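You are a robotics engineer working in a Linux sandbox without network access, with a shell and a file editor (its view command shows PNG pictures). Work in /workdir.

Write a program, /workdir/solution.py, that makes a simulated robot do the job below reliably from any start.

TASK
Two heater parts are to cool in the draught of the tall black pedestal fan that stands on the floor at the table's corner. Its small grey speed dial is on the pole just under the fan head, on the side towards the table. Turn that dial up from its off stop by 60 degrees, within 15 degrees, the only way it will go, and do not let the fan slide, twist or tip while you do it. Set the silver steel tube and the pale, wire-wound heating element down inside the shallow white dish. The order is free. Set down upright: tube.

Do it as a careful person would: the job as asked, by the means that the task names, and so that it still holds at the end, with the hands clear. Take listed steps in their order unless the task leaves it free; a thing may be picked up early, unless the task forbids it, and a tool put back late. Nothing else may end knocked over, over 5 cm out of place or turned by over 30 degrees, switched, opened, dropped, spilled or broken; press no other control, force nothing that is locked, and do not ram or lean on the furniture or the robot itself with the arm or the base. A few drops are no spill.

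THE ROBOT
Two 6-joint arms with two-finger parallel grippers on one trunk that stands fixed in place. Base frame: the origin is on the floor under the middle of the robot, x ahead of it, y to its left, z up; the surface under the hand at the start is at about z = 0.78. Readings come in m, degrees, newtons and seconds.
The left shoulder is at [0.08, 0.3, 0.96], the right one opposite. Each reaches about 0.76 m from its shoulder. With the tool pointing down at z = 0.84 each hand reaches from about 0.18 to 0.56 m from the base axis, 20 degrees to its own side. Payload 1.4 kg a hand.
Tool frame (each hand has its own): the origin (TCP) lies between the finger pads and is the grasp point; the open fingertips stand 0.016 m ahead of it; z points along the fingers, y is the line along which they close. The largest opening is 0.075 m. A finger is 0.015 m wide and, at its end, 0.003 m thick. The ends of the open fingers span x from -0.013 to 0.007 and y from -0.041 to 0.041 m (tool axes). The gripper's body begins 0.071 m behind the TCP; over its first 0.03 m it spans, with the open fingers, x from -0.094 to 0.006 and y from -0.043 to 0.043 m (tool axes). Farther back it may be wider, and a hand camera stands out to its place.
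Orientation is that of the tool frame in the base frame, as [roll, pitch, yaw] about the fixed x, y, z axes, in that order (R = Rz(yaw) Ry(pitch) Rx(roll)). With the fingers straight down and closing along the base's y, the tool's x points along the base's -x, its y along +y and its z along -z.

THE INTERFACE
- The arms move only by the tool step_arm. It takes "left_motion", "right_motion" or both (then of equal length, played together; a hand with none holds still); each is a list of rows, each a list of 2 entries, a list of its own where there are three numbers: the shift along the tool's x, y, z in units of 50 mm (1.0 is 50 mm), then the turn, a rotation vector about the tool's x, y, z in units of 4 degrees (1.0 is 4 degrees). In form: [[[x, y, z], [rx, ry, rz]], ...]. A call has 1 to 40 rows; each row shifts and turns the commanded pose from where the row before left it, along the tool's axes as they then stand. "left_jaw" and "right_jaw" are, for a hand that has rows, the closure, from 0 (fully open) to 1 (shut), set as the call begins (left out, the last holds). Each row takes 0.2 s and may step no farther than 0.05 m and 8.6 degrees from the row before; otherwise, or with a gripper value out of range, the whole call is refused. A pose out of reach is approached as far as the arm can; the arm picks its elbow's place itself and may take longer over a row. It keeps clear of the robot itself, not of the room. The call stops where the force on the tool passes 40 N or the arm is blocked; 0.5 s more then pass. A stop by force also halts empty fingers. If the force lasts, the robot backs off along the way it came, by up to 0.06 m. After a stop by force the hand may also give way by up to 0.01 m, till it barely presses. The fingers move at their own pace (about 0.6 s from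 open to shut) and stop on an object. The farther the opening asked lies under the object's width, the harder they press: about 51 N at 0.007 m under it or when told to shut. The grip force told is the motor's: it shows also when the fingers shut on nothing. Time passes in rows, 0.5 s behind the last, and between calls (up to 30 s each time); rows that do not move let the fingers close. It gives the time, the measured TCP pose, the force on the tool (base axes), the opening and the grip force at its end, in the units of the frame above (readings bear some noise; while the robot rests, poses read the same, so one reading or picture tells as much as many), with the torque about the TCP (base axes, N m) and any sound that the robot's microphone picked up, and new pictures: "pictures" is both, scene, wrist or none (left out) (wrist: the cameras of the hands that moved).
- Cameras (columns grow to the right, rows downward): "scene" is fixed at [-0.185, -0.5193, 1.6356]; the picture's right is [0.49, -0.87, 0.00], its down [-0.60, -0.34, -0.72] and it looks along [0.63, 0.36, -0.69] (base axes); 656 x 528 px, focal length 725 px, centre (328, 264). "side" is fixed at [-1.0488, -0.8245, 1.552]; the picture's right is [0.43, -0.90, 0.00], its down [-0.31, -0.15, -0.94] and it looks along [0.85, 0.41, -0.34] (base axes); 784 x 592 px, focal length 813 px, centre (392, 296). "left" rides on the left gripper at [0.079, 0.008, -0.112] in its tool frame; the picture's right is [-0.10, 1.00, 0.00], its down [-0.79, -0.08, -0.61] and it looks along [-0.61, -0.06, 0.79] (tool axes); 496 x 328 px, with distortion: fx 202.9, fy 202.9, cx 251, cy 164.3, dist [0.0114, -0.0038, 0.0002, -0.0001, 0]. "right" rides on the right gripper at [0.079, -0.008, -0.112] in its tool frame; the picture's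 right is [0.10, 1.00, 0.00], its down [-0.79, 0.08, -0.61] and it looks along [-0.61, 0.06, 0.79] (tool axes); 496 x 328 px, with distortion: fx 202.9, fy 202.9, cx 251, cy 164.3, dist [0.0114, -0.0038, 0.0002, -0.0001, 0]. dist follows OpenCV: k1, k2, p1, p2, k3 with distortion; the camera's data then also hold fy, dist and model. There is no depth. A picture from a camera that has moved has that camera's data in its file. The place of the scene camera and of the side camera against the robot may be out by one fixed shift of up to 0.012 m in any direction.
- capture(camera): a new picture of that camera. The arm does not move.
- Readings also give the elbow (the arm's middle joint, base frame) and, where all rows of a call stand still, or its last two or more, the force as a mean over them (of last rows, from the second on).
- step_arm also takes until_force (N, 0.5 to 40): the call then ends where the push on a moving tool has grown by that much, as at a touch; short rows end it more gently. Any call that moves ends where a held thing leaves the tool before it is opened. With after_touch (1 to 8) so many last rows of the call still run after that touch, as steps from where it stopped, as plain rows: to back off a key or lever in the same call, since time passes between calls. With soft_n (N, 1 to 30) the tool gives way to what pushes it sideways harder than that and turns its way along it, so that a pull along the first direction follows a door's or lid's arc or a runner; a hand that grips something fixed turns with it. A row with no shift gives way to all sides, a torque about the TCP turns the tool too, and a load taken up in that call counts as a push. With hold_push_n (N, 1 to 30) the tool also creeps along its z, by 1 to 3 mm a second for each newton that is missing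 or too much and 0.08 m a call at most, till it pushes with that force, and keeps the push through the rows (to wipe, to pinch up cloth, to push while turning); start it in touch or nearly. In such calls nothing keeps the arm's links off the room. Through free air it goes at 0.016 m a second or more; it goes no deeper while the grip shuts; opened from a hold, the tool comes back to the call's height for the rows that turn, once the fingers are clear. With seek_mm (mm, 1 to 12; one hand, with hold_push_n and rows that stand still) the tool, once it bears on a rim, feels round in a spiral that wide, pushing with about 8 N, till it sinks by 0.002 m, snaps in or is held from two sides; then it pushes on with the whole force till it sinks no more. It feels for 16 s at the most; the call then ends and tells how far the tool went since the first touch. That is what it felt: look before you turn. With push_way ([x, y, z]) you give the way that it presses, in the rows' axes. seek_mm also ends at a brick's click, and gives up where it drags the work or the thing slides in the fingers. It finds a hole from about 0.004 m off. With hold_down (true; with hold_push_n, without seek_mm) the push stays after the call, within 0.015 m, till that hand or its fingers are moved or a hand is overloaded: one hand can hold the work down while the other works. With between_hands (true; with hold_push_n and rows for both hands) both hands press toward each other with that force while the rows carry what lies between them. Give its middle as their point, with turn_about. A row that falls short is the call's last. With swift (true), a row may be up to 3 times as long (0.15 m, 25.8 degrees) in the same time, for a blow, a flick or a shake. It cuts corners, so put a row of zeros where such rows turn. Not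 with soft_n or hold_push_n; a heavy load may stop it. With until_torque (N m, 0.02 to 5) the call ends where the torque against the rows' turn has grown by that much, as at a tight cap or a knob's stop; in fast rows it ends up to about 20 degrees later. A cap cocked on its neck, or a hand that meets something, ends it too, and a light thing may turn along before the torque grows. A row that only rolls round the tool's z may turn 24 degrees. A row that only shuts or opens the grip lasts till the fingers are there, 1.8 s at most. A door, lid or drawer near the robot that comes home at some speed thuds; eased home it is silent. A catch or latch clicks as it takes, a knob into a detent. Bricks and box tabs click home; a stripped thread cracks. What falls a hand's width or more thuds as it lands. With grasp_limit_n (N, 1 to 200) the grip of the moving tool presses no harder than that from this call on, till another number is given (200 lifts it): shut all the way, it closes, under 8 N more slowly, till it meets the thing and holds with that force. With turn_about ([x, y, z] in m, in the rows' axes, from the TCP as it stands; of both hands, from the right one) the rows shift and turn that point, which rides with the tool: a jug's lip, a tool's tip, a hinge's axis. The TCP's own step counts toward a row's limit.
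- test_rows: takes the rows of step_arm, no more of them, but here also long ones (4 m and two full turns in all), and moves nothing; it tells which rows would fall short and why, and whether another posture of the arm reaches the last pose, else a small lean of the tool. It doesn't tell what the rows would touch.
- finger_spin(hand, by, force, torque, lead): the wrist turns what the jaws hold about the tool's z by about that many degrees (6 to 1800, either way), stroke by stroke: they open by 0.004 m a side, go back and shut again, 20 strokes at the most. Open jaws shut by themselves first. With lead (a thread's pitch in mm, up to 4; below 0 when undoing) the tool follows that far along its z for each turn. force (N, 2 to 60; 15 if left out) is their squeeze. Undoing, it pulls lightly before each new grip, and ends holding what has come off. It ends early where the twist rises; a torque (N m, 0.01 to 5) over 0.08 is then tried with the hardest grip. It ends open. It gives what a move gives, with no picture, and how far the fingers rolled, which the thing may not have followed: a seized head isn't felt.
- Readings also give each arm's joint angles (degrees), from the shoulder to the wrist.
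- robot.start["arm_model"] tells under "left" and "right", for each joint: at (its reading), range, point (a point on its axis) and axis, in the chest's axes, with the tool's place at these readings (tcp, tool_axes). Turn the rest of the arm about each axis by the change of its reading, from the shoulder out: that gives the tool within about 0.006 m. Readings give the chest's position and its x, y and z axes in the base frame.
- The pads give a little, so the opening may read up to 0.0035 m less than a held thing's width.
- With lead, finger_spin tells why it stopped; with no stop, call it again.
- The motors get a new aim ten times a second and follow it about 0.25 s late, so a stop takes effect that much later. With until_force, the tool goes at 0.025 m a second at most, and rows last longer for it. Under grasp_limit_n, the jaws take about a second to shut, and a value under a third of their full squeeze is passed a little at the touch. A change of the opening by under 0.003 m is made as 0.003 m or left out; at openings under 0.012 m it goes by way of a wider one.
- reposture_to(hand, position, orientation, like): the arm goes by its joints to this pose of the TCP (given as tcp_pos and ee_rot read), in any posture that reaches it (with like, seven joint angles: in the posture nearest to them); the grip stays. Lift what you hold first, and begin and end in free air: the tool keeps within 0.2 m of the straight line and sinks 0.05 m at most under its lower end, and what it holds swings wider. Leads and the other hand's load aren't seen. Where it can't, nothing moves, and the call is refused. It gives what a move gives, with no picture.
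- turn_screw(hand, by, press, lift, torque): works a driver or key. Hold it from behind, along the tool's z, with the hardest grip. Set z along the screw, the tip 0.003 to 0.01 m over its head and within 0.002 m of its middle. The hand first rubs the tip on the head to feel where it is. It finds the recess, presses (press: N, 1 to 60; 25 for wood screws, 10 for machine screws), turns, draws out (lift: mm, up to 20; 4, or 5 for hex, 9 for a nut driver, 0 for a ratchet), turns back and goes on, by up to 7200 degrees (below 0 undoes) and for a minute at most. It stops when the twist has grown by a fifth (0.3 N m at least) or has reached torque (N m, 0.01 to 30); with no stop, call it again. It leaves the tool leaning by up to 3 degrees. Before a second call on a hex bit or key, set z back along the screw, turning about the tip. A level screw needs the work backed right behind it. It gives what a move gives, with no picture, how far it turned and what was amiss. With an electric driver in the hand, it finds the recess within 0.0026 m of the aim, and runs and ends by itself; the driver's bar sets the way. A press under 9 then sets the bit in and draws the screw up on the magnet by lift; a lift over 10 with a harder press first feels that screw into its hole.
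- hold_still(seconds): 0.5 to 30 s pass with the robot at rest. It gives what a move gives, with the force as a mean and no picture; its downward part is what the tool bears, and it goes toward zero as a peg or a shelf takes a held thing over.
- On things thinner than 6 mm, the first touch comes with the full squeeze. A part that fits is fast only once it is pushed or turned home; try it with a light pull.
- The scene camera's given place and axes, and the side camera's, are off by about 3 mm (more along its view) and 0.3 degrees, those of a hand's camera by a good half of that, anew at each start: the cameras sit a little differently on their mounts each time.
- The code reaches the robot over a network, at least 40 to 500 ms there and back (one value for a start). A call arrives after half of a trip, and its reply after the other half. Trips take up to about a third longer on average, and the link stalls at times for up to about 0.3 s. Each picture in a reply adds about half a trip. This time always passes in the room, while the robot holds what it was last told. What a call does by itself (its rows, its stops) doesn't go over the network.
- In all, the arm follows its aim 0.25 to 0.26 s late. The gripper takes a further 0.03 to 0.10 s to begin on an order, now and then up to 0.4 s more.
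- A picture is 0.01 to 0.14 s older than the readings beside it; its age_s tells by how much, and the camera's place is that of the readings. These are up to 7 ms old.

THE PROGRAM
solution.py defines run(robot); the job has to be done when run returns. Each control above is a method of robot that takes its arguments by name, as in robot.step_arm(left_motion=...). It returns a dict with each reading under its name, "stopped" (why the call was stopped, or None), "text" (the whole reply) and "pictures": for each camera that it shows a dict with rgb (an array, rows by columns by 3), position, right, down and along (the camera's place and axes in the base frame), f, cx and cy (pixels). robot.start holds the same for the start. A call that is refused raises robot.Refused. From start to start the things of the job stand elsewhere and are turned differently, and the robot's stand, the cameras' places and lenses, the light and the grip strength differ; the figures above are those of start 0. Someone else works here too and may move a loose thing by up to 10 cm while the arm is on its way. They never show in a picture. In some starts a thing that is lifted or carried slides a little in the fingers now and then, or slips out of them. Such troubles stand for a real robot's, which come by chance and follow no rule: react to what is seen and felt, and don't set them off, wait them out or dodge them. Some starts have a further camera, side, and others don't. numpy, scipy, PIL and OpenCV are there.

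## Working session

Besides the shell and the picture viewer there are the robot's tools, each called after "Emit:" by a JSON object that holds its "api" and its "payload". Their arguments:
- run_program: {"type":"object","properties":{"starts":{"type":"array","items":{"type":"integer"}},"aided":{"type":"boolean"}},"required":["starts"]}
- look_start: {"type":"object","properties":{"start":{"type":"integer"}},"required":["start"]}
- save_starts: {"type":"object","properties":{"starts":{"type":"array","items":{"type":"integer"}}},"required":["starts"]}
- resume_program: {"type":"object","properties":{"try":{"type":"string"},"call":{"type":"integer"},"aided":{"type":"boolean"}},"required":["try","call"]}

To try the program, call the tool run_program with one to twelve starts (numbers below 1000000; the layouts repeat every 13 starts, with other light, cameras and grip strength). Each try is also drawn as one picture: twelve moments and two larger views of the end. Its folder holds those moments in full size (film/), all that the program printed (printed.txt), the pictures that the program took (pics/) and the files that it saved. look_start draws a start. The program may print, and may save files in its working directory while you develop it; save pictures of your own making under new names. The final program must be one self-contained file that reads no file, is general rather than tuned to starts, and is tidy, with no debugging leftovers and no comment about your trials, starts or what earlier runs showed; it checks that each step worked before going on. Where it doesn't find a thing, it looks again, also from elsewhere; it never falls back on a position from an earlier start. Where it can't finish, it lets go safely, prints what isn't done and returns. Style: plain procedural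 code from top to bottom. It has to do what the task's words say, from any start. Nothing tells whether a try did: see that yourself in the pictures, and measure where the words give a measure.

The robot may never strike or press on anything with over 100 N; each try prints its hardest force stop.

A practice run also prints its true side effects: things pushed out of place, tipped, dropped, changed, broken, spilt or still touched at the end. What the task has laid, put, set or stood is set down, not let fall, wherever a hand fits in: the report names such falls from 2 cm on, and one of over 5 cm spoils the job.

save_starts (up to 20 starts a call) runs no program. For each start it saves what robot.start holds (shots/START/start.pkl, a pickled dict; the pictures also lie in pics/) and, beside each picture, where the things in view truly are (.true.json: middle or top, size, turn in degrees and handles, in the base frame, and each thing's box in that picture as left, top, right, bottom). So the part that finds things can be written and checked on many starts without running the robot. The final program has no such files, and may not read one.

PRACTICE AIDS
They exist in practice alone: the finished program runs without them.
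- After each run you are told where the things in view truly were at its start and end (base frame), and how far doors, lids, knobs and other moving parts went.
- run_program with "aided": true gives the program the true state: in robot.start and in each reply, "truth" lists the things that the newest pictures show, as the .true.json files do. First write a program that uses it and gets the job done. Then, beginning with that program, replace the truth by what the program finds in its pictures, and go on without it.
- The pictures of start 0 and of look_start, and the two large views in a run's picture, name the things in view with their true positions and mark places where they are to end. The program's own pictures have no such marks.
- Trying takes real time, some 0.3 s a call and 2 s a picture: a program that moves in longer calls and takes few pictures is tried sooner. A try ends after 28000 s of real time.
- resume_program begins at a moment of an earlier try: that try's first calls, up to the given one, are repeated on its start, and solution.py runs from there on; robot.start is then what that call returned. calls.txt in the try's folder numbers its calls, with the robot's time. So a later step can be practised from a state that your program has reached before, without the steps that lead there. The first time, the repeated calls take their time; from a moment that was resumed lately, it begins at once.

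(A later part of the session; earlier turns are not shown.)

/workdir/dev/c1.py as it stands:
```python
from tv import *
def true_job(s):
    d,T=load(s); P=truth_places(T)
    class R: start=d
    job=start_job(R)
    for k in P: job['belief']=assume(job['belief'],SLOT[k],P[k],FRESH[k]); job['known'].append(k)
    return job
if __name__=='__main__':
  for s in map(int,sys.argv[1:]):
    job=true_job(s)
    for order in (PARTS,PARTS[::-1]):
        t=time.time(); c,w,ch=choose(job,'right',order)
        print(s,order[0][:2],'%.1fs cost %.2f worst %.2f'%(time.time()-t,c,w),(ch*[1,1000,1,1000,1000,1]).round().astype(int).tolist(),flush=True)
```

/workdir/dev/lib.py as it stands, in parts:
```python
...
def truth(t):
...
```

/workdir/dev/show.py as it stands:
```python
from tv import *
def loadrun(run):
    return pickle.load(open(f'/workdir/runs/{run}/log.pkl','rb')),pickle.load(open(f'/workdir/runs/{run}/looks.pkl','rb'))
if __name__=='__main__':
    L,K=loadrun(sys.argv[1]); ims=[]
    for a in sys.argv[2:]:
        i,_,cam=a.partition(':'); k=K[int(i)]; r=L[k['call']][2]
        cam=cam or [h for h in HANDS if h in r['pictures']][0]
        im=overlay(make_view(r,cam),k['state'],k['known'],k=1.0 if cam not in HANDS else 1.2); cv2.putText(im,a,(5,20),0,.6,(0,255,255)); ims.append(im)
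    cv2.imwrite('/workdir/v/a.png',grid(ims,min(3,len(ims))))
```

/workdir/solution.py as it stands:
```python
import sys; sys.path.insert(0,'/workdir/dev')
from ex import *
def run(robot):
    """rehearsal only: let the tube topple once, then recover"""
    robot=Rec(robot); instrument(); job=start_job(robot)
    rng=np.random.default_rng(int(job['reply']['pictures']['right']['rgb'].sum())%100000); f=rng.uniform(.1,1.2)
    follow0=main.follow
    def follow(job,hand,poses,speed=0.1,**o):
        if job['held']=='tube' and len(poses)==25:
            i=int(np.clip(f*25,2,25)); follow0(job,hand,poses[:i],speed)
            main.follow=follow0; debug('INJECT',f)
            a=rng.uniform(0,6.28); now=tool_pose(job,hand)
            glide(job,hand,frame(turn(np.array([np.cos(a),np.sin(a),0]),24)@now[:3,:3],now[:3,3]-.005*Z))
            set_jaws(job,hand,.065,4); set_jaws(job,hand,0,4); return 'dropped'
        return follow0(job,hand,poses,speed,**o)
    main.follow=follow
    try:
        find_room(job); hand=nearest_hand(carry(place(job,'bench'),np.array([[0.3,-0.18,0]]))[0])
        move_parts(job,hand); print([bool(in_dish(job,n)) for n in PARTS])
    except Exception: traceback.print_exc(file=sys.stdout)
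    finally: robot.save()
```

Emit:
{"api": "run_program", "payload": {"starts": [13,14,15,16,17,19,20,21,22,23,24,25], "aided": true}}

```text
start 13: the program ran to its end; ended at 532 s after 151 calls; force stops 0; side effects: none; picture: runs/026_start13/film.png
truly, at the start (base frame, m): second line fan speed dial middle [0.623, 0.11, 0.955], turned to 0.0 degrees (shut 0.0, open 180.0); returned heating element middle [0.329, -0.287, 0.795], turned 2.0 degrees; counting dish top [0.539, -0.433, 0.784], turned 97.0 degrees; sample heater tube middle [0.292, -0.361, 0.827], turned 96.0 degrees; counting dish middle [0.539, -0.433, 0.797], turned 97.0 degrees
truly, at the end (base frame, m): second line fan speed dial middle [0.623, 0.11, 0.955], turned to 0.0 degrees (shut 0.0, open 180.0); returned heating element middle [0.471, -0.411, 0.799], turned 89.0 degrees; counting dish top [0.521, -0.436, 0.784], turned 89.0 degrees; sample heater tube middle [0.544, -0.434, 0.831], turned -33.0 degrees; counting dish middle [0.521, -0.436, 0.797], turned 89.0 degrees; second line fan head middle [0.691, -0.007, 1.17], turned to 0.1 degrees (shut -12.0, open 16.0)
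truly, parts that move: second line fan speed dial turns from 0 (shut) to 180 (open) degrees: 0 at the start, 0 to 0 on the way, 0 at the end; second line fan head turns from -12 (shut) to 16 (open) degrees: 0.1 at the start, 0.1 to 0.1 on the way, 0.1 at the end; second line fan rotor turns from 0 (shut) to 360 (open) degrees: -0 at the start, -0 to -0 on the way, -0 at the end
[True, True]

start 14: the program ran to its end; ended at 501 s after 145 calls; force stops 0; side effects: none; picture: runs/026_start14/film.png
truly, at the start (base frame, m): second line fan speed dial middle [0.573, 0.01, 0.955], turned to 0.0 degrees (shut 0.0, open 180.0); returned heating element middle [0.319, -0.424, 0.795], turned 7.0 degrees; counting dish top [0.752, -0.483, 0.784], turned 166.0 degrees; sample heater tube middle [0.421, -0.545, 0.827], turned -158.0 degrees; counting dish middle [0.752, -0.483, 0.797], turned 166.0 degrees
truly, at the end (base frame, m): second line fan speed dial middle [0.573, 0.01, 0.955], turned to 0.0 degrees (shut 0.0, open 180.0); returned heating element middle [0.748, -0.454, 0.799], turned 173.0 degrees; counting dish top [0.753, -0.483, 0.784], turned 166.0 degrees; sample heater tube middle [0.746, -0.511, 0.831], turned 136.0 degrees; counting dish middle [0.753, -0.483, 0.797], turned 166.0 degrees; second line fan rotor middle [0.65, -0.123, 1.17], turned to -0.0 degrees (shut 0.0, open 360.0)
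truly, parts that move: second line fan speed dial turns from 0 (shut) to 180 (open) degrees: 0 at the start, 0 to 0 on the way, 0 at the end; second line fan rotor turns from 0 (shut) to 360 (open) degrees: -0 at the start, -0 to -0 on the way, -0 at the end; second line fan head turns from -12 (shut) to 16 (open) degrees: 0.1 at the start, 0.1 to 0.1 on the way, 0.1 at the end
[True, True]

start 15: the program ran to its end; ended at 1446 s after 391 calls; force stops 0; side effects: tube sample tipped; count dish was pushed out of place; tube sample was dropped, not set down; sample heater tube was let fall 6 cm into its place; picture: runs/026_start15/film.png
truly, at the start (base frame, m): second line fan speed dial middle [0.573, 0.11, 0.955], turned to 0.0 degrees (shut 0.0, open 180.0); returned heating element middle [0.354, -0.353, 0.795], turned 135.0 degrees; counting dish top [0.599, -0.406, 0.784], turned -97.0 degrees; sample heater tube middle [0.459, -0.402, 0.827], turned -125.0 degrees; counting dish middle [0.599, -0.406, 0.797], turned -97.0 degrees
truly, at the end (base frame, m): second line fan speed dial middle [0.573, 0.11, 0.955], turned to 0.0 degrees (shut 0.0, open 180.0); returned heating element middle [0.527, -0.377, 0.799], turned 96.0 degrees; counting dish top [0.497, -0.4, 0.784], turned -93.0 degrees; sample heater tube middle [0.449, -0.421, 0.803], turned 177.0 degrees; counting dish middle [0.497, -0.4, 0.797], turned -93.0 degrees; second line fan rotor middle [0.65, -0.023, 1.17], turned to -0.0 degrees (shut 0.0, open 360.0); second line fan head middle [0.641, -0.007, 1.17], turned to 0.1 degrees (shut -12.0, open 16.0)
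truly, parts that move: second line fan speed dial turns from 0 (shut) to 180 (open) degrees: 0 at the start, 0 to 0 on the way, 0 at the end; second line fan rotor turns from 0 (shut) to 360 (open) degrees: -0 at the start, -0 to -0 on the way, -0 at the end; second line fan head turns from -12 (shut) to 16 (open) degrees: 0.1 at the start, 0.1 to 0.1 on the way, 0.1 at the end
[True, False]

start 16: the program ran to its end; ended at 3143 s after 746 calls; force stops 0; side effects: tube sample tipped; count dish was pushed out of place; picture: runs/026_start16/film.png
truly, at the start (base frame, m): second line fan speed dial middle [0.623, 0.16, 0.955], turned to 0.0 degrees (shut 0.0, open 180.0); returned heating element middle [0.313, -0.29, 0.795], turned -155.0 degrees; counting dish top [0.57, -0.314, 0.784], turned 52.0 degrees; sample heater tube middle [0.41, -0.373, 0.827], turned -169.0 degrees; counting dish middle [0.57, -0.314, 0.797], turned 52.0 degrees
truly, at the end (base frame, m): second line fan speed dial middle [0.623, 0.16, 0.955], turned to 0.0 degrees (shut 0.0, open 180.0); returned heating element middle [0.593, -0.381, 0.799], turned 56.0 degrees; counting dish top [0.531, -0.383, 0.784], turned 56.0 degrees; sample heater tube middle [0.484, -0.432, 0.803], turned 56.0 degrees; counting dish middle [0.531, -0.383, 0.797], turned 56.0 degrees
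truly, parts that move: second line fan speed dial turns from 0 (shut) to 180 (open) degrees: 0 at the start, 0 to 0 on the way, 0 at the end; second line fan rotor turns from 0 (shut) to 360 (open) degrees: -0 at the start, -0 to -0 on the way, -0 at the end; second line fan head turns from -12 (shut) to 16 (open) degrees: 0.1 at the start, 0.1 to 0.1 on the way, 0.1 at the end
[False, False]

start 17: the program ran to its end; ended at 491 s after 146 calls; force stops 0; side effects: none; picture: runs/026_start17/film.png
truly, at the start (base frame, m): second line fan speed dial middle [0.623, 0.06, 0.955], turned to 0.0 degrees (shut 0.0, open 180.0); returned heating element middle [0.613, -0.339, 0.795], turned -10.0 degrees; counting dish top [0.672, -0.492, 0.784], turned -92.0 degrees; sample heater tube middle [0.441, -0.475, 0.827], turned 76.0 degrees; counting dish middle [0.672, -0.492, 0.797], turned -92.0 degrees
truly, at the end (base frame, m): second line fan speed dial middle [0.623, 0.06, 0.955], turned to 0.0 degrees (shut 0.0, open 180.0); returned heating element middle [0.678, -0.464, 0.799], turned -2.0 degrees; counting dish top [0.672, -0.492, 0.784], turned -92.0 degrees; sample heater tube middle [0.656, -0.533, 0.831], turned -177.0 degrees; counting dish middle [0.672, -0.492, 0.797], turned -92.0 degrees
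truly, parts that move: second line fan speed dial turns from 0 (shut) to 180 (open) degrees: 0 at the start, 0 to 0 on the way, 0 at the end; second line fan rotor turns from 0 (shut) to 360 (open) degrees: -0 at the start, -0 to -0 on the way, -0 at the end; second line fan head turns from -12 (shut) to 16 (open) degrees: 0.1 at the start, 0.1 to 0.1 on the way, 0.1 at the end
[True, True]

start 19: the program ran to its end; ended at 508 s after 142 calls; force stops 0; side effects: none; picture: runs/026_start19/film.png
truly, at the start (base frame, m): second line fan speed dial middle [0.624, -0.469, 0.955], turned to 0.0 degrees (shut 0.0, open 180.0); returned heating element middle [0.189, -0.627, 0.795], turned 18.0 degrees; counting dish top [0.339, -0.817, 0.784], turned -134.0 degrees; sample heater tube middle [0.134, -0.554, 0.827], turned -130.0 degrees; counting dish middle [0.339, -0.817, 0.797], turned -134.0 degrees
truly, at the end (base frame, m): second line fan speed dial middle [0.624, -0.469, 0.955], turned to 0.0 degrees (shut 0.0, open 180.0); returned heating element middle [0.357, -0.801, 0.799], turned -44.0 degrees; counting dish top [0.339, -0.817, 0.784], turned -134.0 degrees; sample heater tube middle [0.294, -0.835, 0.831], turned -49.0 degrees; counting dish middle [0.339, -0.817, 0.797], turned -134.0 degrees; second line fan rotor middle [0.585, -0.618, 1.17], turned to -0.0 degrees (shut 0.0, open 360.0); second line fan head middle [0.589, -0.599, 1.17], turned to 0.1 degrees (shut -12.0, open 16.0)
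truly, parts that move: second line fan speed dial turns from 0 (shut) to 180 (open) degrees: 0 at the start, 0 to 0 on the way, 0 at the end; second line fan rotor turns from 0 (shut) to 360 (open) degrees: -0 at the start, -0 to -0 on the way, -0 at the end; second line fan head turns from -12 (shut) to 16 (open) degrees: 0.1 at the start, 0.1 to 0.1 on the way, 0.1 at the end
[True, True]

start 20: the program ran to its end; ended at 383 s after 120 calls; force stops 0; side effects: none; picture: runs/026_start20/film.png
truly, at the start (base frame, m): second line fan speed dial middle [0.723, 0.16, 0.955], turned to 0.0 degrees (shut 0.0, open 180.0); returned heating element middle [0.564, -0.289, 0.795], turned 65.0 degrees; counting dish top [0.752, -0.4, 0.784], turned 34.0 degrees; sample heater tube middle [0.477, -0.392, 0.827], turned -32.0 degrees; counting dish middle [0.752, -0.4, 0.797], turned 34.0 degrees
truly, at the end (base frame, m): second line fan speed dial middle [0.723, 0.16, 0.955], turned to 0.0 degrees (shut 0.0, open 180.0); returned heating element middle [0.742, -0.412, 0.799], turned -12.0 degrees; counting dish top [0.752, -0.4, 0.784], turned 34.0 degrees; sample heater tube middle [0.777, -0.356, 0.831], turned 46.0 degrees; counting dish middle [0.752, -0.4, 0.797], turned 34.0 degrees
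truly, parts that move: second line fan speed dial turns from 0 (shut) to 180 (open) degrees: 0 at the start, 0 to 0 on the way, 0 at the end
[True, True]

start 21: the program ran to its end; ended at 270 s after 85 calls; force stops 0; side effects: none; picture: runs/026_start21/film.png
truly, at the start (base frame, m): second line fan speed dial middle [0.673, 0.16, 0.955], turned to 0.0 degrees (shut 0.0, open 180.0); returned heating element middle [0.357, -0.251, 0.795], turned -175.0 degrees; counting dish top [0.61, -0.414, 0.784], turned 179.0 degrees; sample heater tube middle [0.386, -0.435, 0.827], turned -140.0 degrees; counting dish middle [0.61, -0.414, 0.797], turned 179.0 degrees
truly, at the end (base frame, m): second line fan speed dial middle [0.673, 0.16, 0.955], turned to 0.0 degrees (shut 0.0, open 180.0); returned heating element middle [0.605, -0.401, 0.799], turned 162.0 degrees; counting dish top [0.61, -0.414, 0.784], turned 179.0 degrees; sample heater tube middle [0.561, -0.447, 0.831], turned 6.0 degrees; counting dish middle [0.61, -0.414, 0.797], turned 179.0 degrees
truly, parts that move: second line fan speed dial turns from 0 (shut) to 180 (open) degrees: 0 at the start, 0 to 0 on the way, 0 at the end
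[True, True]

start 22: the program ran to its end; ended at 435 s after 130 calls; force stops 0; side effects: tube sample was dropped, not set down; sample heater tube was let fall 5 cm into its place; picture: runs/026_start22/film.png
truly, at the start (base frame, m): second line fan speed dial middle [0.623, 0.06, 0.955], turned to 0.0 degrees (shut 0.0, open 180.0); returned heating element middle [0.436, -0.337, 0.795], turned 13.0 degrees; counting dish top [0.619, -0.423, 0.784], turned -120.0 degrees; sample heater tube middle [0.472, -0.46, 0.827], turned 127.0 degrees; counting dish middle [0.619, -0.423, 0.797], turned -120.0 degrees
truly, at the end (base frame, m): second line fan speed dial middle [0.623, 0.06, 0.955], turned to 0.0 degrees (shut 0.0, open 180.0); returned heating element middle [0.606, -0.447, 0.799], turned -30.0 degrees; counting dish top [0.619, -0.423, 0.784], turned -120.0 degrees; sample heater tube middle [0.658, -0.398, 0.831], turned 140.0 degrees; counting dish middle [0.619, -0.423, 0.797], turned -120.0 degrees; second line fan rotor middle [0.7, -0.073, 1.17], turned to -0.0 degrees (shut 0.0, open 360.0); second line fan head middle [0.691, -0.057, 1.17], turned to 0.1 degrees (shut -12.0, open 16.0)
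truly, parts that move: second line fan speed dial turns from 0 (shut) to 180 (open) degrees: 0 at the start, 0 to 0 on the way, 0 at the end; second line fan rotor turns from 0 (shut) to 360 (open) degrees: -0 at the start, -0 to -0 on the way, -0 at the end; second line fan head turns from -12 (shut) to 16 (open) degrees: 0.1 at the start, 0.1 to 0.1 on the way, 0.1 at the end
[True, True]

start 23: the program ran to its end; ended at 304 s after 85 calls; force stops 0; side effects: none; picture: runs/026_start23/film.png
truly, at the start (base frame, m): second line fan speed dial middle [0.623, 0.16, 0.955], turned to 0.0 degrees (shut 0.0, open 180.0); returned heating element middle [0.348, -0.253, 0.795], turned 82.0 degrees; counting dish top [0.553, -0.425, 0.784], turned 8.0 degrees; sample heater tube middle [0.517, -0.268, 0.827], turned -56.0 degrees; counting dish middle [0.553, -0.425, 0.797], turned 8.0 degrees
truly, at the end (base frame, m): second line fan speed dial middle [0.623, 0.16, 0.955], turned to 0.0 degrees (shut 0.0, open 180.0); returned heating element middle [0.543, -0.432, 0.799], turned 49.0 degrees; counting dish top [0.553, -0.426, 0.784], turned 8.0 degrees; sample heater tube middle [0.501, -0.408, 0.831], turned -100.0 degrees; counting dish middle [0.553, -0.426, 0.797], turned 8.0 degrees
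truly, parts that move: second line fan speed dial turns from 0 (shut) to 180 (open) degrees: 0 at the start, 0 to 0 on the way, 0 at the end; second line fan rotor turns from 0 (shut) to 360 (open) degrees: -0 at the start, -0 to -0 on the way, -0 at the end; second line fan head turns from -12 (shut) to 16 (open) degrees: 0.1 at the start, 0.1 to 0.1 on the way, 0.1 at the end
[True, True]

start 24: the program ran to its end; ended at 287 s after 82 calls; force stops 0; side effects: none; picture: runs/026_start24/film.png
truly, at the start (base frame, m): second line fan speed dial middle [0.623, 0.06, 0.955], turned to 0.0 degrees (shut 0.0, open 180.0); returned heating element middle [0.436, -0.466, 0.795], turned 31.0 degrees; counting dish top [0.655, -0.44, 0.784], turned 7.0 degrees; sample heater tube middle [0.315, -0.493, 0.827], turned 134.0 degrees; counting dish middle [0.655, -0.44, 0.797], turned 7.0 degrees
truly, at the end (base frame, m): second line fan speed dial middle [0.623, 0.06, 0.955], turned to 0.0 degrees (shut 0.0, open 180.0); returned heating element middle [0.675, -0.439, 0.799], turned -29.0 degrees; counting dish top [0.655, -0.44, 0.784], turned 7.0 degrees; sample heater tube middle [0.623, -0.483, 0.831], turned 45.0 degrees; counting dish middle [0.655, -0.44, 0.797], turned 7.0 degrees; second line fan rotor middle [0.7, -0.073, 1.17], turned to -0.0 degrees (shut 0.0, open 360.0)
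truly, parts that move: second line fan speed dial turns from 0 (shut) to 180 (open) degrees: 0 at the start, 0 to 0 on the way, 0 at the end; second line fan rotor turns from 0 (shut) to 360 (open) degrees: -0 at the start, -0 to -0 on the way, -0 at the end; second line fan head turns from -12 (shut) to 16 (open) degrees: 0.1 at the start, 0.1 to 0.1 on the way, 0.1 at the end
[True, True]

start 25: the program ran to its end; ended at 458 s after 128 calls; force stops 0; side effects: none; picture: runs/026_start25/film.png
truly, at the start (base frame, m): second line fan speed dial middle [0.773, 0.31, 0.955], turned to 0.0 degrees (shut 0.0, open 180.0); returned heating element middle [0.562, -0.087, 0.795], turned -167.0 degrees; counting dish top [0.76, -0.25, 0.784], turned -99.0 degrees; sample heater tube middle [0.531, -0.153, 0.827], turned -27.0 degrees; counting dish middle [0.76, -0.25, 0.797], turned -99.0 degrees
truly, at the end (base frame, m): second line fan speed dial middle [0.773, 0.31, 0.955], turned to 0.0 degrees (shut 0.0, open 180.0); returned heating element middle [0.758, -0.286, 0.799], turned 173.0 degrees; counting dish top [0.76, -0.25, 0.784], turned -99.0 degrees; sample heater tube middle [0.755, -0.212, 0.831], turned 77.0 degrees; counting dish middle [0.76, -0.25, 0.797], turned -99.0 degrees; second line fan head middle [0.841, 0.193, 1.17], turned to 0.1 degrees (shut -12.0, open 16.0)
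truly, parts that move: second line fan speed dial turns from 0 (shut) to 180 (open) degrees: 0 at the start, 0 to 0 on the way, 0 at the end; second line fan head turns from -12 (shut) to 16 (open) degrees: 0.1 at the start, 0.1 to 0.1 on the way, 0.1 at the end
[True, True]
```

```bash
cd /workdir; cp final_022.py solution.py; f(){ awk '/INJECT/{p=1} p' runs/026_start$1/debug.txt | grep -v "^tally\|^find\|^down\|^ferry\|^spot" | sed -E 's/ F \[[^]]*\]//; s/ None//g; s/ \[\[.*//' | cut -c1-150; }; f 22; echo; f 15 | head -90
```

```text
INJECT 1.1213373868842953
dropped t 188.3 w 0.0 44.9 
LOOK 15 call 52 t 188.3 seen ['be', 'fa', 'di']  di [2, -1, 0] el [1, 1, 1]
LOOK 16 call 55 t 195.4 seen ['be', 'fa', 'di', 'el', 'tu']  di [2, -1, 0] el [1, 0, 1] tu [1, 0, 0]
LOOK 17 call 57 t 208.2 seen ['be', 'fa', 'di', 'el', 'tu']  di [2, -1, 0] el [2, 0, 0] tu [1, -1, 0]
LOOK 18 call 67 t 244.5 seen ['be', 'fa', 'di', 'el', 'tu']  di [2, -1, 0] el [1, -1, 0] tu [1, -1, 0]
grooves
plan [('tube', 'dish')] 17.16 1.8
plan [('tube', 'bench'), ('tube', 'dish')] 20.85 1.6
plan [('tube', 'side'), ('tube', 'dish')] 1.45 0.89
plan [('tube', 'nearer'), ('tube', 'dish')] 2.32 1.09
LOOK 19 call 70 t 281.9 seen ['be', 'di', 'el', 'tu']  di [1, 0, 0] el [0, 0, 0] tu [2, -2, 0]
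take 0.035 True t 281.9 w 0.0632 0.0  off [-13.   14.7  69.9] 0.7
LOOK 20 call 73 t 287.1 seen ['be', 'di', 'el', 'tu']  di [1, 0, 0] el [0, 0, 0] tu [1, -2, 0]
take 0 True t 287.1 w 0.0632 0.0  off [-3.6  8.9 34.9] 0.4
shut t 293.4 w 0.0382 22.1  off [-1.1  0.3 -4.3] 0.6
lifted t 296.2 w 0.0382 22.0  off [-2.  -0.4 72.3] 0.6
LOOK 21 call 77 t 297.1 seen ['be', 'fa', 'di', 'el']  di [0, 0, 0] el [0, -1, 0] tu [1, -1, 1]
put 0 t 297.1 w 0.0382 21.4  off [295.7  63.7  80.8] 97.7
LOOK 22 call 79 t 305.3 seen ['be', 'fa', 'di', 'el']  di [0, 0, 0] el [1, 0, 0] tu [1, 0, 2]
put 1 t 305.3 w 0.0382 21.9  off [ 2.4 -1.8 69.3] 0.6
LOOK 23 call 88 t 319.8 seen ['be', 'fa', 'di', 'el']  di [0, 0, 0] el [1, 0, 1] tu [1, 1, 0]
open t 323.0 w 0.0562 0.0 
LOOK 24 call 93 t 331.6 seen ['be', 'fa', 'di', 'el']  di [0, 0, 0] el [1, 0, 1] tu [2, 0, 0]
LOOK 25 call 104 t 359.4 seen ['be', 'fa', 'di', 'el', 'tu']  di [0, 0, 0] el [0, 0, 1] tu [0, 0, 0]
grooves
plan [('tube', 'dish')] 0.24 0.48
LOOK 26 call 107 t 382.8 seen ['be', 'di', 'el', 'tu']  di [0, 0, 0] el [0, 0, 1] tu [0, 0, 0]
take 0.035 True t 382.8 w 0.0632 0.0  off [10.6 10.9 68.9] 0.6
LOOK 27 call 109 t 386.6 seen ['be', 'di', 'el', 'tu']  di [0, -1, 0] el [0, 0, 1] tu [0, 0, 0]
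take 0 True t 386.6 w 0.0632 0.1  off [ 6.4  6.2 36.7] 0.4
shut t 392.8 w 0.0382 22.8  off [-0.2 -0.3  0.1] 0.3
lifted t 395.3 w 0.0382 22.2  off [-2.1  0.2 68.1] 0.8
LOOK 28 call 113 t 396.2 seen ['be', 'fa', 'di', 'el']  di [0, 0, 0] el [0, 0, 1] tu [1, -1, 1]
put 0 t 396.2 w 0.0382 22.5  off [-312.5  -30.9   17.8] 111.7
LOOK 29 call 116 t 406.3 seen ['be', 'fa', 'di', 'el']  di [0, 0, 0] el [0, 0, 1] tu [1, 0, 0]
put 1 t 406.3 w 0.0382 22.2  off [-1.5  1.  67.9] 1.2
LOOK 30 call 125 t 420.5 seen ['be', 'fa', 'di', 'el']  di [0, 0, 0] el [0, 0, 1] tu [1, 1, 0]
open t 423.6 w 0.0562 0.0 
LOOK 31 call 130 t 434.4 seen ['be', 'fa', 'di', 'el', 'tu']  di [0, 0, 0] el [0, 0, 1] tu [0, 0, 1]

INJECT 1.0495018740303321
dropped t 151.1 w 0.0 34.6 
LOOK 12 call 44 t 151.1 seen ['be', 'fa', 'di', 'el']  di [3, -3, 0] el [-6, -13, 0]
LOOK 13 call 47 t 160.8 seen ['be', 'fa', 'di', 'el', 'tu']  di [2, -3, 0] el [-4, -11, 0] tu [0, -2, 2]
LOOK 14 call 49 t 174.5 seen ['be', 'fa', 'di', 'tu', 'el']  di [2, -2, 0] el [2, -3, 0] tu [0, -3, 2]
LOOK 15 call 59 t 201.0 seen ['be', 'fa', 'di', 'el', 'tu']  di [2, -2, 0] el [2, -2, 0] tu [1, -3, 2]
grooves
plan [('tube', 'dish')] 0.79 0.6
LOOK 16 call 62 t 234.5 seen ['be', 'di', 'el', 'tu']  di [2, -2, 0] el [2, -3, 0] tu [1, -3, 3]
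take 0.035 True t 234.5 w 0.0632 0.1  off [-2.4 22.3 66.4] 0.7
LOOK 17 call 64 t 238.1 seen ['be', 'di', 'el', 'tu']  di [2, -2, 0] el [1, -2, 0] tu [1, -3, 2]
take 0 True t 238.1 w 0.0632 0.0  off [-1.  10.7 34.3] 0.4
shut t 247.7 w 0.039 21.3  off [ 2.2 -1.1  0.3] 1.3
lifted t 250.1 w 0.0 15.1  off [-4.7  1.2 68.3] 1.7
dropped t 250.1 w 0.0 15.1 
LOOK 18 call 70 t 255.9 seen ['be', 'fa', 'el', 'di', 'tu']  di [1, -3, 0] el [3, -4, 0] tu [1, -3, 0]
LOOK 19 call 72 t 271.5 seen ['be', 'fa', 'el', 'di', 'tu']  di [2, -3, 0] el [2, -3, 0] tu [0, -3, 0]
LOOK 20 call 82 t 304.1 seen ['be', 'fa', 'el', 'di', 'tu']  di [1, -3, 0] el [2, -3, 0] tu [3, -2, 0]
grooves
plan [('tube', 'dish')] 1.3 0.77
LOOK 21 call 85 t 335.2 seen ['be', 'el', 'di', 'tu']  di [2, -2, 0] el [1, -3, 0] tu [3, -3, 0]
take 0.035 True t 335.2 w 0.0632 0.1  off [ 5.  25.1 67.3] 1.3
LOOK 22 call 87 t 338.8 seen ['be', 'el', 'di', 'tu']  di [1, -1, 0] el [0, -3, 0] tu [3, -3, 0]
take 0 True t 338.8 w 0.0632 0.1  off [-0.2 15.4 30.9] 0.7
shut t 348.3 w 0.0425 24.5  off [-0.7 -0.6 -2.5] 0.3
LOOK 23 call 94 t 358.7 seen ['be', 'fa', 'el', 'di']  di [4, -3, 0] el [7, -4, 0]
LOOK 24 call 96 t 368.9 seen ['be', 'fa', 'el', 'di']  di [2, -3, 0] el [4, -3, 0]
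LOOK 25 call 98 t 380.8 seen ['be', 'fa', 'el', 'di']  di [2, -3, 0] el [3, -2, 0]
LOOK 26 call 100 t 392.7 seen ['be', 'fa', 'el', 'di']  di [1, -3, 0] el [2, -2, 0]
LOOK 27 call 102 t 407.3 seen ['be', 'fa', 'di']  di [2, -3, 0] el [2, -2, 0]
LOOK 28 call 104 t 416.9 seen ['be', 'fa', 'el', 'di', 'tu']  di [1, -3, 0] el [2, -2, 0] tu [3, -3, 0]
LOOK 29 call 106 t 427.3 seen ['be', 'fa', 'el', 'di', 'tu']  di [1, -3, 0] el [2, -1, 0] tu [2, -2, 0]
LOOK 30 call 117 t 455.5 seen ['be', 'fa', 'el', 'di', 'tu']  di [1, -3, 0] el [1, -1, 0] tu [0, -2, 0]
grooves
plan [('tube', 'dish')] 3.76 1.18
plan [('tube', 'bench'), ('tube', 'dish')] 2.42 1.1
plan [('tube', 'side'), ('tube', 'dish')] 0.51 0.48
LOOK 31 call 120 t 487.6 seen ['be', 'el', 'di', 'tu']  di [1, -3, 0] el [1, -1, 0] tu [0, -2, 0]
take 0.035 True t 487.6 w 0.0636 0.0  off [-1.9 18.7 64.5] 1.1
LOOK 32 call 122 t 491.2 seen ['el', 'di', 'tu']  di [1, -3, 0] el [0, -1, 0] tu [0, -2, 0]
take 0 True t 491.2 w 0.0636 0.1  off [ 1.2  8.7 33. ] 0.3
shut t 501.9 w 0.0425 24.4  off [ 1.2 -1.1 -2. ] 0.8
LOOK 33 call 130 t 511.5 seen ['be', 'fa', 'el', 'di', 'tu']  di [9, -2, 0] el [8, -2, 0] tu [5, -3, 0]
LOOK 34 call 132 t 522.2 seen ['be', 'fa', 'el', 'di', 'tu']  di [5, -2, 0] el [5, -2, 0] tu [2, -3, 0]
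LOOK 35 call 143 t 551.2 seen ['be', 'el', 'di', 'tu']  di [3, -2, 0] el [4, -2, 0] tu [0, -1, 0]
grooves
plan [('tube', 'dish')] 0.56 0.58
LOOK 36 call 146 t 574.3 seen ['be', 'el', 'di', 'tu']  di [2, 0, 0] el [5, -3, 0] tu [1, -2, 0]
take 0.035 True t 574.3 w 0.0636 0.0  off [-1.7 24.7 62.1] 1.8
LOOK 37 call 148 t 577.7 seen ['be', 'el', 'di', 'tu']  di [3, -1, 0] el [4, -4, 0] tu [0, -2, 0]
take 0 True t 577.7 w 0.0636 0.0  off [ 3.3 14.  33.9] 0.6
shut t 587.3 w 0.0425 24.8  off [ 1.  -0.7 -0.8] 0.2
LOOK 38 call 155 t 598.1 seen ['be', 'fa', 'di', 'el', 'tu']  di [2, -3, 0] el [2, -2, 0] tu [3, -2, 0]
LOOK 39 call 157 t 614.1 seen ['be', 'fa', 'di', 'el', 'tu']  di [2, -3, 0] el [2, -1, 0] tu [2, -2, 0]
LOOK 40 call 168 t 638.6 seen ['be', 'di', 'el', 'tu']  di [2, -3, 0] el [2, -1, 0] tu [1, -1, 0]
grooves
LOOK 41 call 179 t 676.4 seen ['be', 'di', 'el', 'tu']  di [2, -3, 0] el [2, -1, 0] tu [1, -2, 0]
grooves
plan [('tube', 'dish')] 3.36 1.16
plan [('tube', 'bench'), ('tube', 'dish')] 1.45 0.88
plan [('tube', 'side'), ('tube', 'dish')] 0.46 0.49
LOOK 42 call 182 t 704.7 seen ['be', 'di', 'el', 'tu']  di [2, -3, 0] el [1, -1, 0] tu [1, -2, 0]
take 0.035 True t 704.7 w 0.0636 0.1  off [-3.  15.9 63.8] 1.2
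LOOK 43 call 186 t 710.3 seen ['di', 'el', 'tu']  di [2, -3, 0] el [1, -1, 0] tu [1, -1, 0]
take 0 True t 710.3 w 0.0636 0.1  off [ 1.8  4.7 33.9] 0.6
shut t 720.9 w 0.0425 24.5  off [ 0.7 -0.4  0.3] 0.5
LOOK 44 call 194 t 730.7 seen ['be', 'fa', 'di', 'el']  di [4, -1, 0] el [4, -2, 0]
LOOK 45 call 196 t 738.8 seen ['be', 'fa', 'di', 'el']  di [2, -2, 0] el [3, -2, 0]
LOOK 46 call 198 t 747.8 seen ['be', 'fa', 'di', 'el', 'tu']  di [2, -2, 0] el [2, -2, 0] tu [3, -1, 0]
LOOK 47 call 200 t 758.4 seen ['be', 'fa', 'di', 'el', 'tu']  di [2, -2, 0] el [2, -2, 0] tu [4, -2, 0]
LOOK 48 call 211 t 788.1 seen ['be', 'fa', 'di', 'el', 'tu']  di [1, -2, 0] el [1, -2, 0] tu [-1, 0, 3]
grooves
plan [('tube', 'dish')] 0.57 0.52
LOOK 49 call 214 t 806.9 seen ['be', 'di', 'el', 'tu']  di [2, -2, 0] el [2, -2, 0] tu [0, 1, 3]
take 0.035 True t 806.9 w 0.0636 0.2  off [ 3.6 26.5 68. ] 0.8
LOOK 50 call 216 t 810.2 seen ['be', 'di', 'el', 'tu']  di [1, -1, 0] el [3, -4, 0] tu [0, 2, 3]
take 0 True t 810.2 w 0.0636 0.1  off [-0.4 13.  30.5] 0.5
shut t 820.7 w 0.0425 24.9  off [-3.  -0.9 -2. ] 0.5
LOOK 51 call 224 t 830.6 seen ['be', 'fa', 'di', 'el', 'tu']  di [15, -3, 0] el [2, -2, 0] tu [20, -12, 20]
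LOOK 52 call 226 t 842.4 seen ['be', 'fa', 'di', 'el']  di [14, -4, 0] el [2, -2, 0] tu [20, -12, 21]
LOOK 53 call 235 t 879.8 seen ['be', 'el']  di [14, -3, 0] el [2, -2, 0]
LOOK 54 call 238 t 900.3 seen ['be', 'fa', 'el', 'di', 'tu']  di [2, -3, 0] el [2, -2, 0] tu [1, -2, 0]
LOOK 55 call 240 t 911.5 seen ['be', 'fa', 'el', 'di', 'tu']  di [2, -3, 0] el [2, -2, 0] tu [0, -2, 1]
LOOK 56 call 249 t 938.0 seen ['be', 'el', 'di', 'tu']  di [2, -3, 0] el [2, -2, 0] tu [1, -2, 0]
grooves
plan [('tube', 'dish')] 0.58 0.54
LOOK 57 call 252 t 958.3 seen ['be', 'el', 'di', 'tu']  di [2, -3, 0] el [3, -2, 0] tu [1, -1, 0]
take 0.035 True t 958.3 w 0.0636 0.0  off [-0.8 24.5 65.4] 0.7
LOOK 58 call 255 t 963.0 seen ['be', 'el', 'di', 'tu']  di [2, -2, 0] el [3, -3, 0] tu [1, 0, 0]
take 0 True t 963.0 w 0.0636 0.1  off [-0.4 13.8 31.1] 0.4
```

```bash
cd /workdir/dev; cat > lt.py <<'E'
from show import *
for run in sys.argv[1:]:
    L,K=loadrun(run); last=None; print(run)
    for i,(n,k,r) in enumerate(L):
        T=truth(r.get('truth',[]))
        if 'tube' in T:
            t=T['tube']; key=(tuple(np.round(t['centre'],2)),round(r['right_width'],2))
            if key!=last and i>40: print(' ',i,r['t'],t['centre'],t.get('tilt'),'w',r['right_width'])
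            last=key
E
python lt.py 026_start22 | head -40
```

```text
026_start22
  45 169.7 [0.472, -0.46, 0.828] 0 w 0.0374
  46 172.5 [0.47, -0.459, 0.896] 1 w 0.0374
  48 178.5 [0.623, -0.38, 0.905] 1 w 0.0374
  49 180.7 [0.628, -0.383, 0.898] 25 w 0.0374
  50 182.4 [0.623, -0.389, 0.803] 90 w 0.0647
  51 187.3 [0.623, -0.389, 0.803] 90 w 0.0
  68 276.3 [0.623, -0.389, 0.803] 90 w 0.0632
  75 293.4 [0.625, -0.387, 0.803] 90 w 0.0382
  76 296.2 [0.624, -0.389, 0.879] 90 w 0.0382
  78 304.4 [0.33, -0.445, 0.867] 90 w 0.0382
  80 308.8 [0.328, -0.444, 0.846] 90 w 0.0382
  81 310.3 [0.327, -0.443, 0.836] 90 w 0.0382
  82 311.9 [0.329, -0.444, 0.827] 90 w 0.0382
  83 313.4 [0.328, -0.444, 0.818] 90 w 0.0382
  84 314.9 [0.328, -0.444, 0.81] 90 w 0.0382
  85 316.5 [0.327, -0.443, 0.8] 90 w 0.0382
  89 323.0 [0.328, -0.444, 0.799] 90 w 0.0562
  111 392.8 [0.327, -0.443, 0.799] 90 w 0.0382
  112 395.3 [0.324, -0.442, 0.866] 91 w 0.0382
  114 400.2 [0.324, -0.443, 0.918] 91 w 0.0382
  115 405.4 [0.652, -0.395, 0.9] 2 w 0.0382
  117 409.4 [0.653, -0.397, 0.876] 1 w 0.0382
  118 411.0 [0.653, -0.397, 0.866] 1 w 0.0382
  119 412.5 [0.654, -0.396, 0.859] 1 w 0.0382
  120 414.0 [0.653, -0.397, 0.849] 1 w 0.0382
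  121 415.6 [0.654, -0.397, 0.841] 1 w 0.0382
  122 417.1 [0.654, -0.396, 0.832] 1 w 0.0382
  123 418.6 [0.657, -0.398, 0.832] 1 w 0.0382
  126 423.6 [0.658, -0.398, 0.831] 0 w 0.0562
```

```bash
cd /workdir/dev; python show.py 026_start15 16 17 18 22 23 32 37 43 50; cd ..; f(){ awk '/INJECT/{p=1} p' runs/026_start$1/debug.txt | grep -v "^tally\|^find\|^down\|^ferry\|^spot\|^take\|^grooves" | sed -E 's/ F \[[^]]*\]//; s/ None//g; s/ \[\[.*//' | cut -c1-130; }; f 16 | head -60
```

```text
INJECT 0.3201292099925601
dropped t 149.0 w 0.0 28.8 
LOOK 12 call 46 t 149.0 seen ['be', 'fa', 'di']  di [0, -1, 0] el [-25, 1, 1]
LOOK 13 call 49 t 155.5 seen ['be', 'fa', 'di', 'el']  di [0, -1, 0] el [1, -1, 0]
LOOK 14 call 51 t 168.9 seen ['be', 'fa', 'di', 'el']  di [0, -1, 0] el [1, 0, 0]
LOOK 15 call 53 t 180.1 seen ['be', 'fa', 'di', 'el']  di [0, -1, 0] el [1, 0, 0]
LOOK 16 call 55 t 192.4 seen ['be', 'fa', 'di', 'el']  di [0, -1, 0] el [1, 0, 0]
LOOK 17 call 57 t 209.3 seen ['be', 'fa', 'di', 'el']  di [0, -2, 0] el [1, -1, 0]
LOOK 18 call 59 t 220.8 seen ['be', 'fa', 'di', 'el']  di [0, -1, 0] el [1, -1, 0]
LOOK 19 call 61 t 231.9 seen ['be', 'fa', 'di', 'el', 'tu']  di [0, -2, 0] el [1, -1, 0] tu [-1, -3, 1]
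LOOK 20 call 63 t 244.4 seen ['be', 'fa', 'di', 'el', 'tu']  di [0, -1, 0] el [1, 0, 0] tu [0, -5, 1]
LOOK 21 call 73 t 269.3 seen ['be', 'di', 'el', 'tu']  di [1, 0, 0] el [1, 0, 0] tu [0, -2, 0]
plan [('tube', 'dish')] 5.95 1.07
plan [('tube', 'bench'), ('tube', 'dish')] 3.69 1.09
plan [('tube', 'side'), ('tube', 'dish')] 0.71 0.51
LOOK 22 call 76 t 303.4 seen ['be', 'di', 'el', 'tu']  di [0, 0, 0] el [1, 0, 0] tu [0, -1, 0]
LOOK 23 call 78 t 306.8 seen ['be', 'di', 'el', 'tu']  di [0, 0, 0] el [1, 0, 0] tu [-1, -1, 0]
shut t 316.2 w 0.0407 24.4  off [-0.8 -1.1 -2.9] 0.3
lifted t 318.8 w 0.0407 24.8  off [-7.6  0.4 61.6] 2.2
LOOK 24 call 82 t 319.6 seen ['be', 'fa']  el [12, 8, -60] tu [-1, 1, 1]
LOOK 25 call 85 t 330.8 seen ['be', 'fa']  tu [1, 2, 3]
LOOK 26 call 87 t 338.9 seen ['be', 'fa', 'el']  el [118, -114, -206] tu [1, 5, 2]
LOOK 27 call 89 t 346.4 seen ['be', 'fa']  el [102, -146, -200] tu [0, 5, 0]
LOOK 28 call 91 t 353.6 seen ['be', 'fa', 'el']  el [103, -89, -150] tu [0, 2, 2]
LOOK 29 call 93 t 361.2 seen ['be', 'fa']  el [158, -100, -160] tu [0, 4, 3]
LOOK 30 call 95 t 368.7 seen ['be', 'fa']  tu [0, 0, 1]
LOOK 31 call 97 t 376.6 seen ['be', 'fa', 'el']  el [110, -105, -161] tu [1, 5, 3]
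LOOK 32 call 99 t 388.7 seen ['be', 'fa']  tu [0, -3, 3]
LOOK 33 call 101 t 397.8 seen ['be', 'fa']  tu [2, 1, 5]
LOOK 34 call 103 t 405.4 seen ['be', 'fa']  tu [3, -4, 3]
LOOK 35 call 105 t 412.9 seen ['be', 'fa']  tu [1, -1, 2]
LOOK 36 call 107 t 422.8 seen ['be', 'fa']  tu [1, -3, 4]
LOOK 37 call 109 t 433.9 seen ['be', 'fa']  tu [2, -1, 3]
LOOK 38 call 111 t 444.0 seen ['be', 'fa']  tu [2, -5, 3]
LOOK 39 call 113 t 454.6 seen ['be', 'fa']  tu [3, -4, 2]
LOOK 40 call 115 t 464.3 seen ['be', 'fa']  tu [3, -4, 3]
LOOK 41 call 117 t 474.3 seen ['be', 'fa']  tu [2, -5, 3]
LOOK 42 call 119 t 485.2 seen ['be', 'fa']  tu [2, 1, 6]
LOOK 43 call 121 t 494.0 seen ['be', 'fa']  tu [2, -5, 3]
put 0 t 494.0 w 0.0407 24.7  off [110.9 -58.1 176.1] 118.9
LOOK 44 call 123 t 505.7 seen ['be', 'fa']  tu [-2, -1, 1]
LOOK 45 call 125 t 512.0 seen ['be', 'fa', 'el']  el [81, -64, -107] tu [0, 2, 3]
put 1 t 512.0 w 0.0407 24.6  off [ 78.5 -24.4 107.5] 68.1
LOOK 46 call 127 t 522.9 seen ['be', 'fa']  el [137, -202, -71] tu [-2, 1, 1]
LOOK 47 call 129 t 529.3 seen ['be', 'fa']  el [65, -70, -61] tu [-1, 2, 2]
put 2 t 529.3 w 0.0407 24.3  off [ 97.4 -18.4  66. ] 69.1
LOOK 48 call 131 t 539.7 seen ['be', 'fa']  el [138, -206, -71] tu [-2, 0, 1]
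LOOK 49 call 133 t 546.0 seen ['be', 'fa', 'el']  el [52, -21, -47] tu [-1, 1, 3]
put 3 t 546.0 w 0.0407 24.7  off [92.8 18.2 66.7] 65.4
LOOK 50 call 135 t 556.8 seen ['be', 'fa']  el [130, -102, -70] tu [-2, 1, 2]
LOOK 51 call 137 t 563.3 seen ['be', 'fa', 'el']  el [66, -50, -91] tu [0, 1, 2]
put 4 t 563.3 w 0.0407 24.3  off [91.1  3.6 90.8] 69.0
LOOK 52 call 139 t 574.1 seen ['be', 'fa']  el [127, -127, -72] tu [-3, 0, 1]
LOOK 53 call 141 t 580.8 seen ['be', 'fa']  el [70, -44, -125] tu [0, 2, 2]
put 5 t 580.8 w 0.0407 24.9  off [ 92.6   0.6 141.3] 73.2
LOOK 54 call 143 t 591.4 seen ['be', 'fa']  el [124, -126, -75] tu [-2, 0, 1]
LOOK 55 call 145 t 598.0 seen ['be', 'fa']  tu [1, 1, 2]
LOOK 56 call 148 t 609.0 seen ['be', 'fa']  tu [1, 3, 2]
LOOK 57 call 150 t 616.1 seen ['be', 'fa']  tu [2, 5, 2]
LOOK 58 call 152 t 624.9 seen ['be', 'fa']  tu [0, 3, 2]
```

View /workdir/v/a.png

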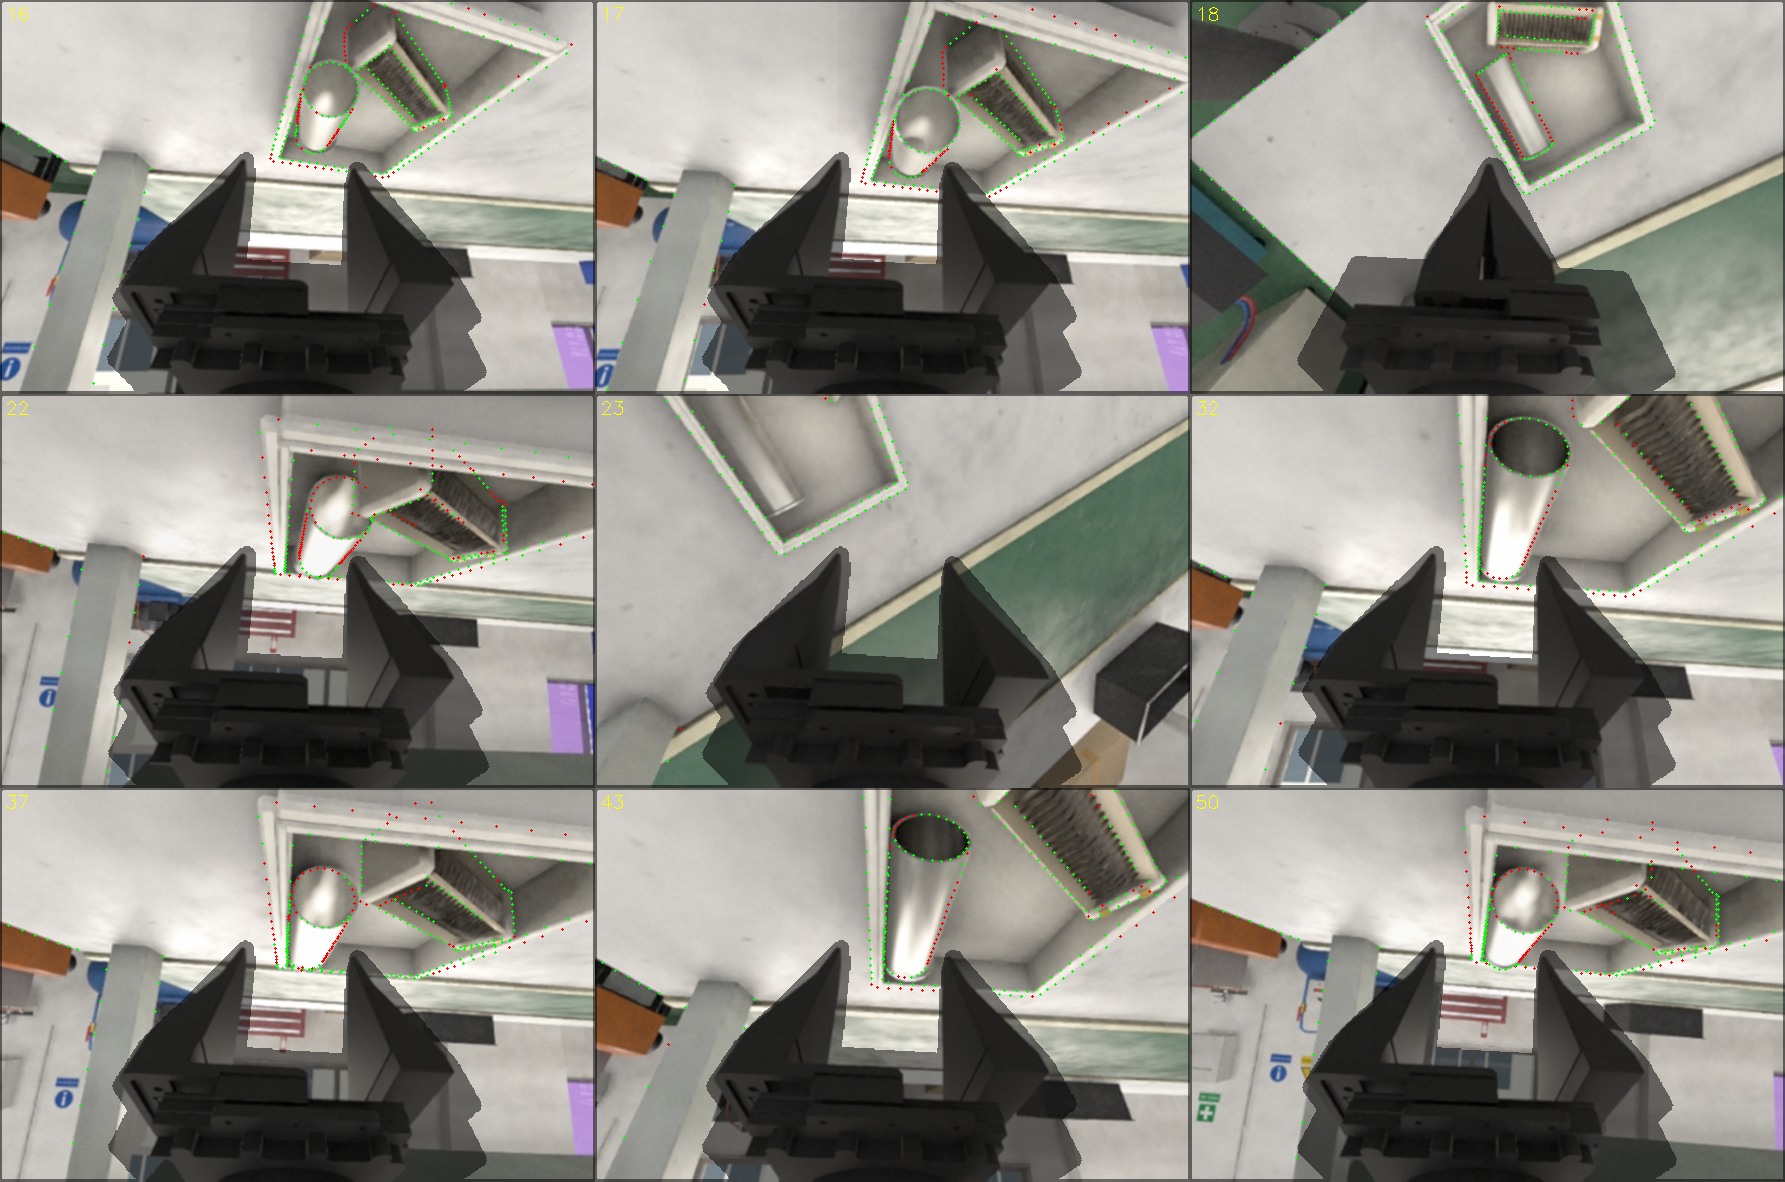

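```bash
cd /workdir; cat runs/01[5-9]*/debug.txt runs/02*/debug.txt 2>/dev/null | grep -B0 "^lifted" | sed -E 's/.* w ([0-9.]+) .*/\1/' | sort | uniq -c | awk '{printf "%s:%s ",$2,$1}'; echo; cd dev; cat c7.py | head -40
```

```text
--:171 0.0:4 0.0008:1 0.012:1 0.0134:1 0.0146:1 0.0169:1 0.0268:1 0.03:2 0.0301:1 0.0302:1 0.0303:5 0.0304:48 0.0305:8 0.0306:9 0.0307:1 0.0308:1 0.0341:1 0.0359:1 0.0365:2 0.0366:1 0.0367:2 0.0368:1 0.037:2 0.0371:3 0.0372:3 0.0373:1 0.0374:5 0.0375:5 0.0376:2 0.0377:2 0.0378:9 0.0379:2 0.038:13 0.0381:9 0.0382:10 0.0383:2 0.0384:2 0.0385:1 0.0386:1 0.0387:2 0.0388:1 0.0405:1 0.0407:1 0.0417:1 
from c1 import *
from c3 import labels
main.debug=lambda *a,**k: None
def case(name,seed,n):
    rng=np.random.default_rng([seed,n]); s=(n+seed)%13
    job=true_job(s); st=job['belief'][0]; a=place(job,name)[:3,3].copy(); b=place(job,'dish')[:3,3]; job['fallen']={name}
    other=PARTS[name=='element']
    if name=='tube': st[SLOT['element']]=values_of(place(job,'dish')@flat(*rng.uniform(-1,1,2)*[.02,.03],rng.uniform(-20,20),DISH_FLOOR)); parts=['tube']
    else: parts=list(PARTS)
    while True:
        c=a+(b-a)*rng.uniform(.4,1.2)+rng.normal(size=3)*(.06 if name=='tube' else .03)
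        P=flat(c[0],c[1],rng.uniform(0,360))@lying(name); P,room=resting(st,name,P[None],['bench','dish',other])
        inb=(inverse(place(job,'bench'))@P[0])[:2,3]
        if room[0]>0.019 and inb[0]>0.02 and -BENCH_WIDTH+.02<inb[1]<-0.02: break
    st[SLOT[name]]=values_of(P[0]); return job,parts,s,c,P[0],room[0]
if __name__=='__main__':
  name=sys.argv[1]; seed=int(sys.argv[2]); only=[int(x) for x in sys.argv[4:]]
  for n in only or range(int(sys.argv[3])):
    job,parts,s,c,P,room=case(name,seed,n); t=time.time(); r=plan_steps(job,'right',parts)
    ok=r is not None and any(x==name for x,_ in r[0])
    if not ok: steps=[(name,'nearer'),(name,'dish')]; r=steps,choose(job,'right',steps)[2]
    S=strains(job,'right',r[0],r[1][None])[0]; out=' '.join('%s %.2f'%(l,v) for l,v in zip(labels(job,r[0]),S) if v>.95)
    rad=c[:2]-[.06,-.3]; ax=P[:2,2] if name=='tube' else P[:2,0]; ang=np.degrees(np.arccos(abs(unit(rad)@ax)))
    print(n,s,'ok' if ok else 'NO','r %.2f'%np.linalg.norm(rad),'cross %.0f'%ang,'dish' if wall_gap(inverse(place(job,'dish'))@P,name)>-.01 else '','room %.3f'%room,'%.0fs'%(time.time()-t),[x[:2]+'>'+y[:2] for x,y in r[0]],(r[1][0,[0,1,7]]*[70,35,45]).round().astype(int).tolist(),out,flush=True)
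```

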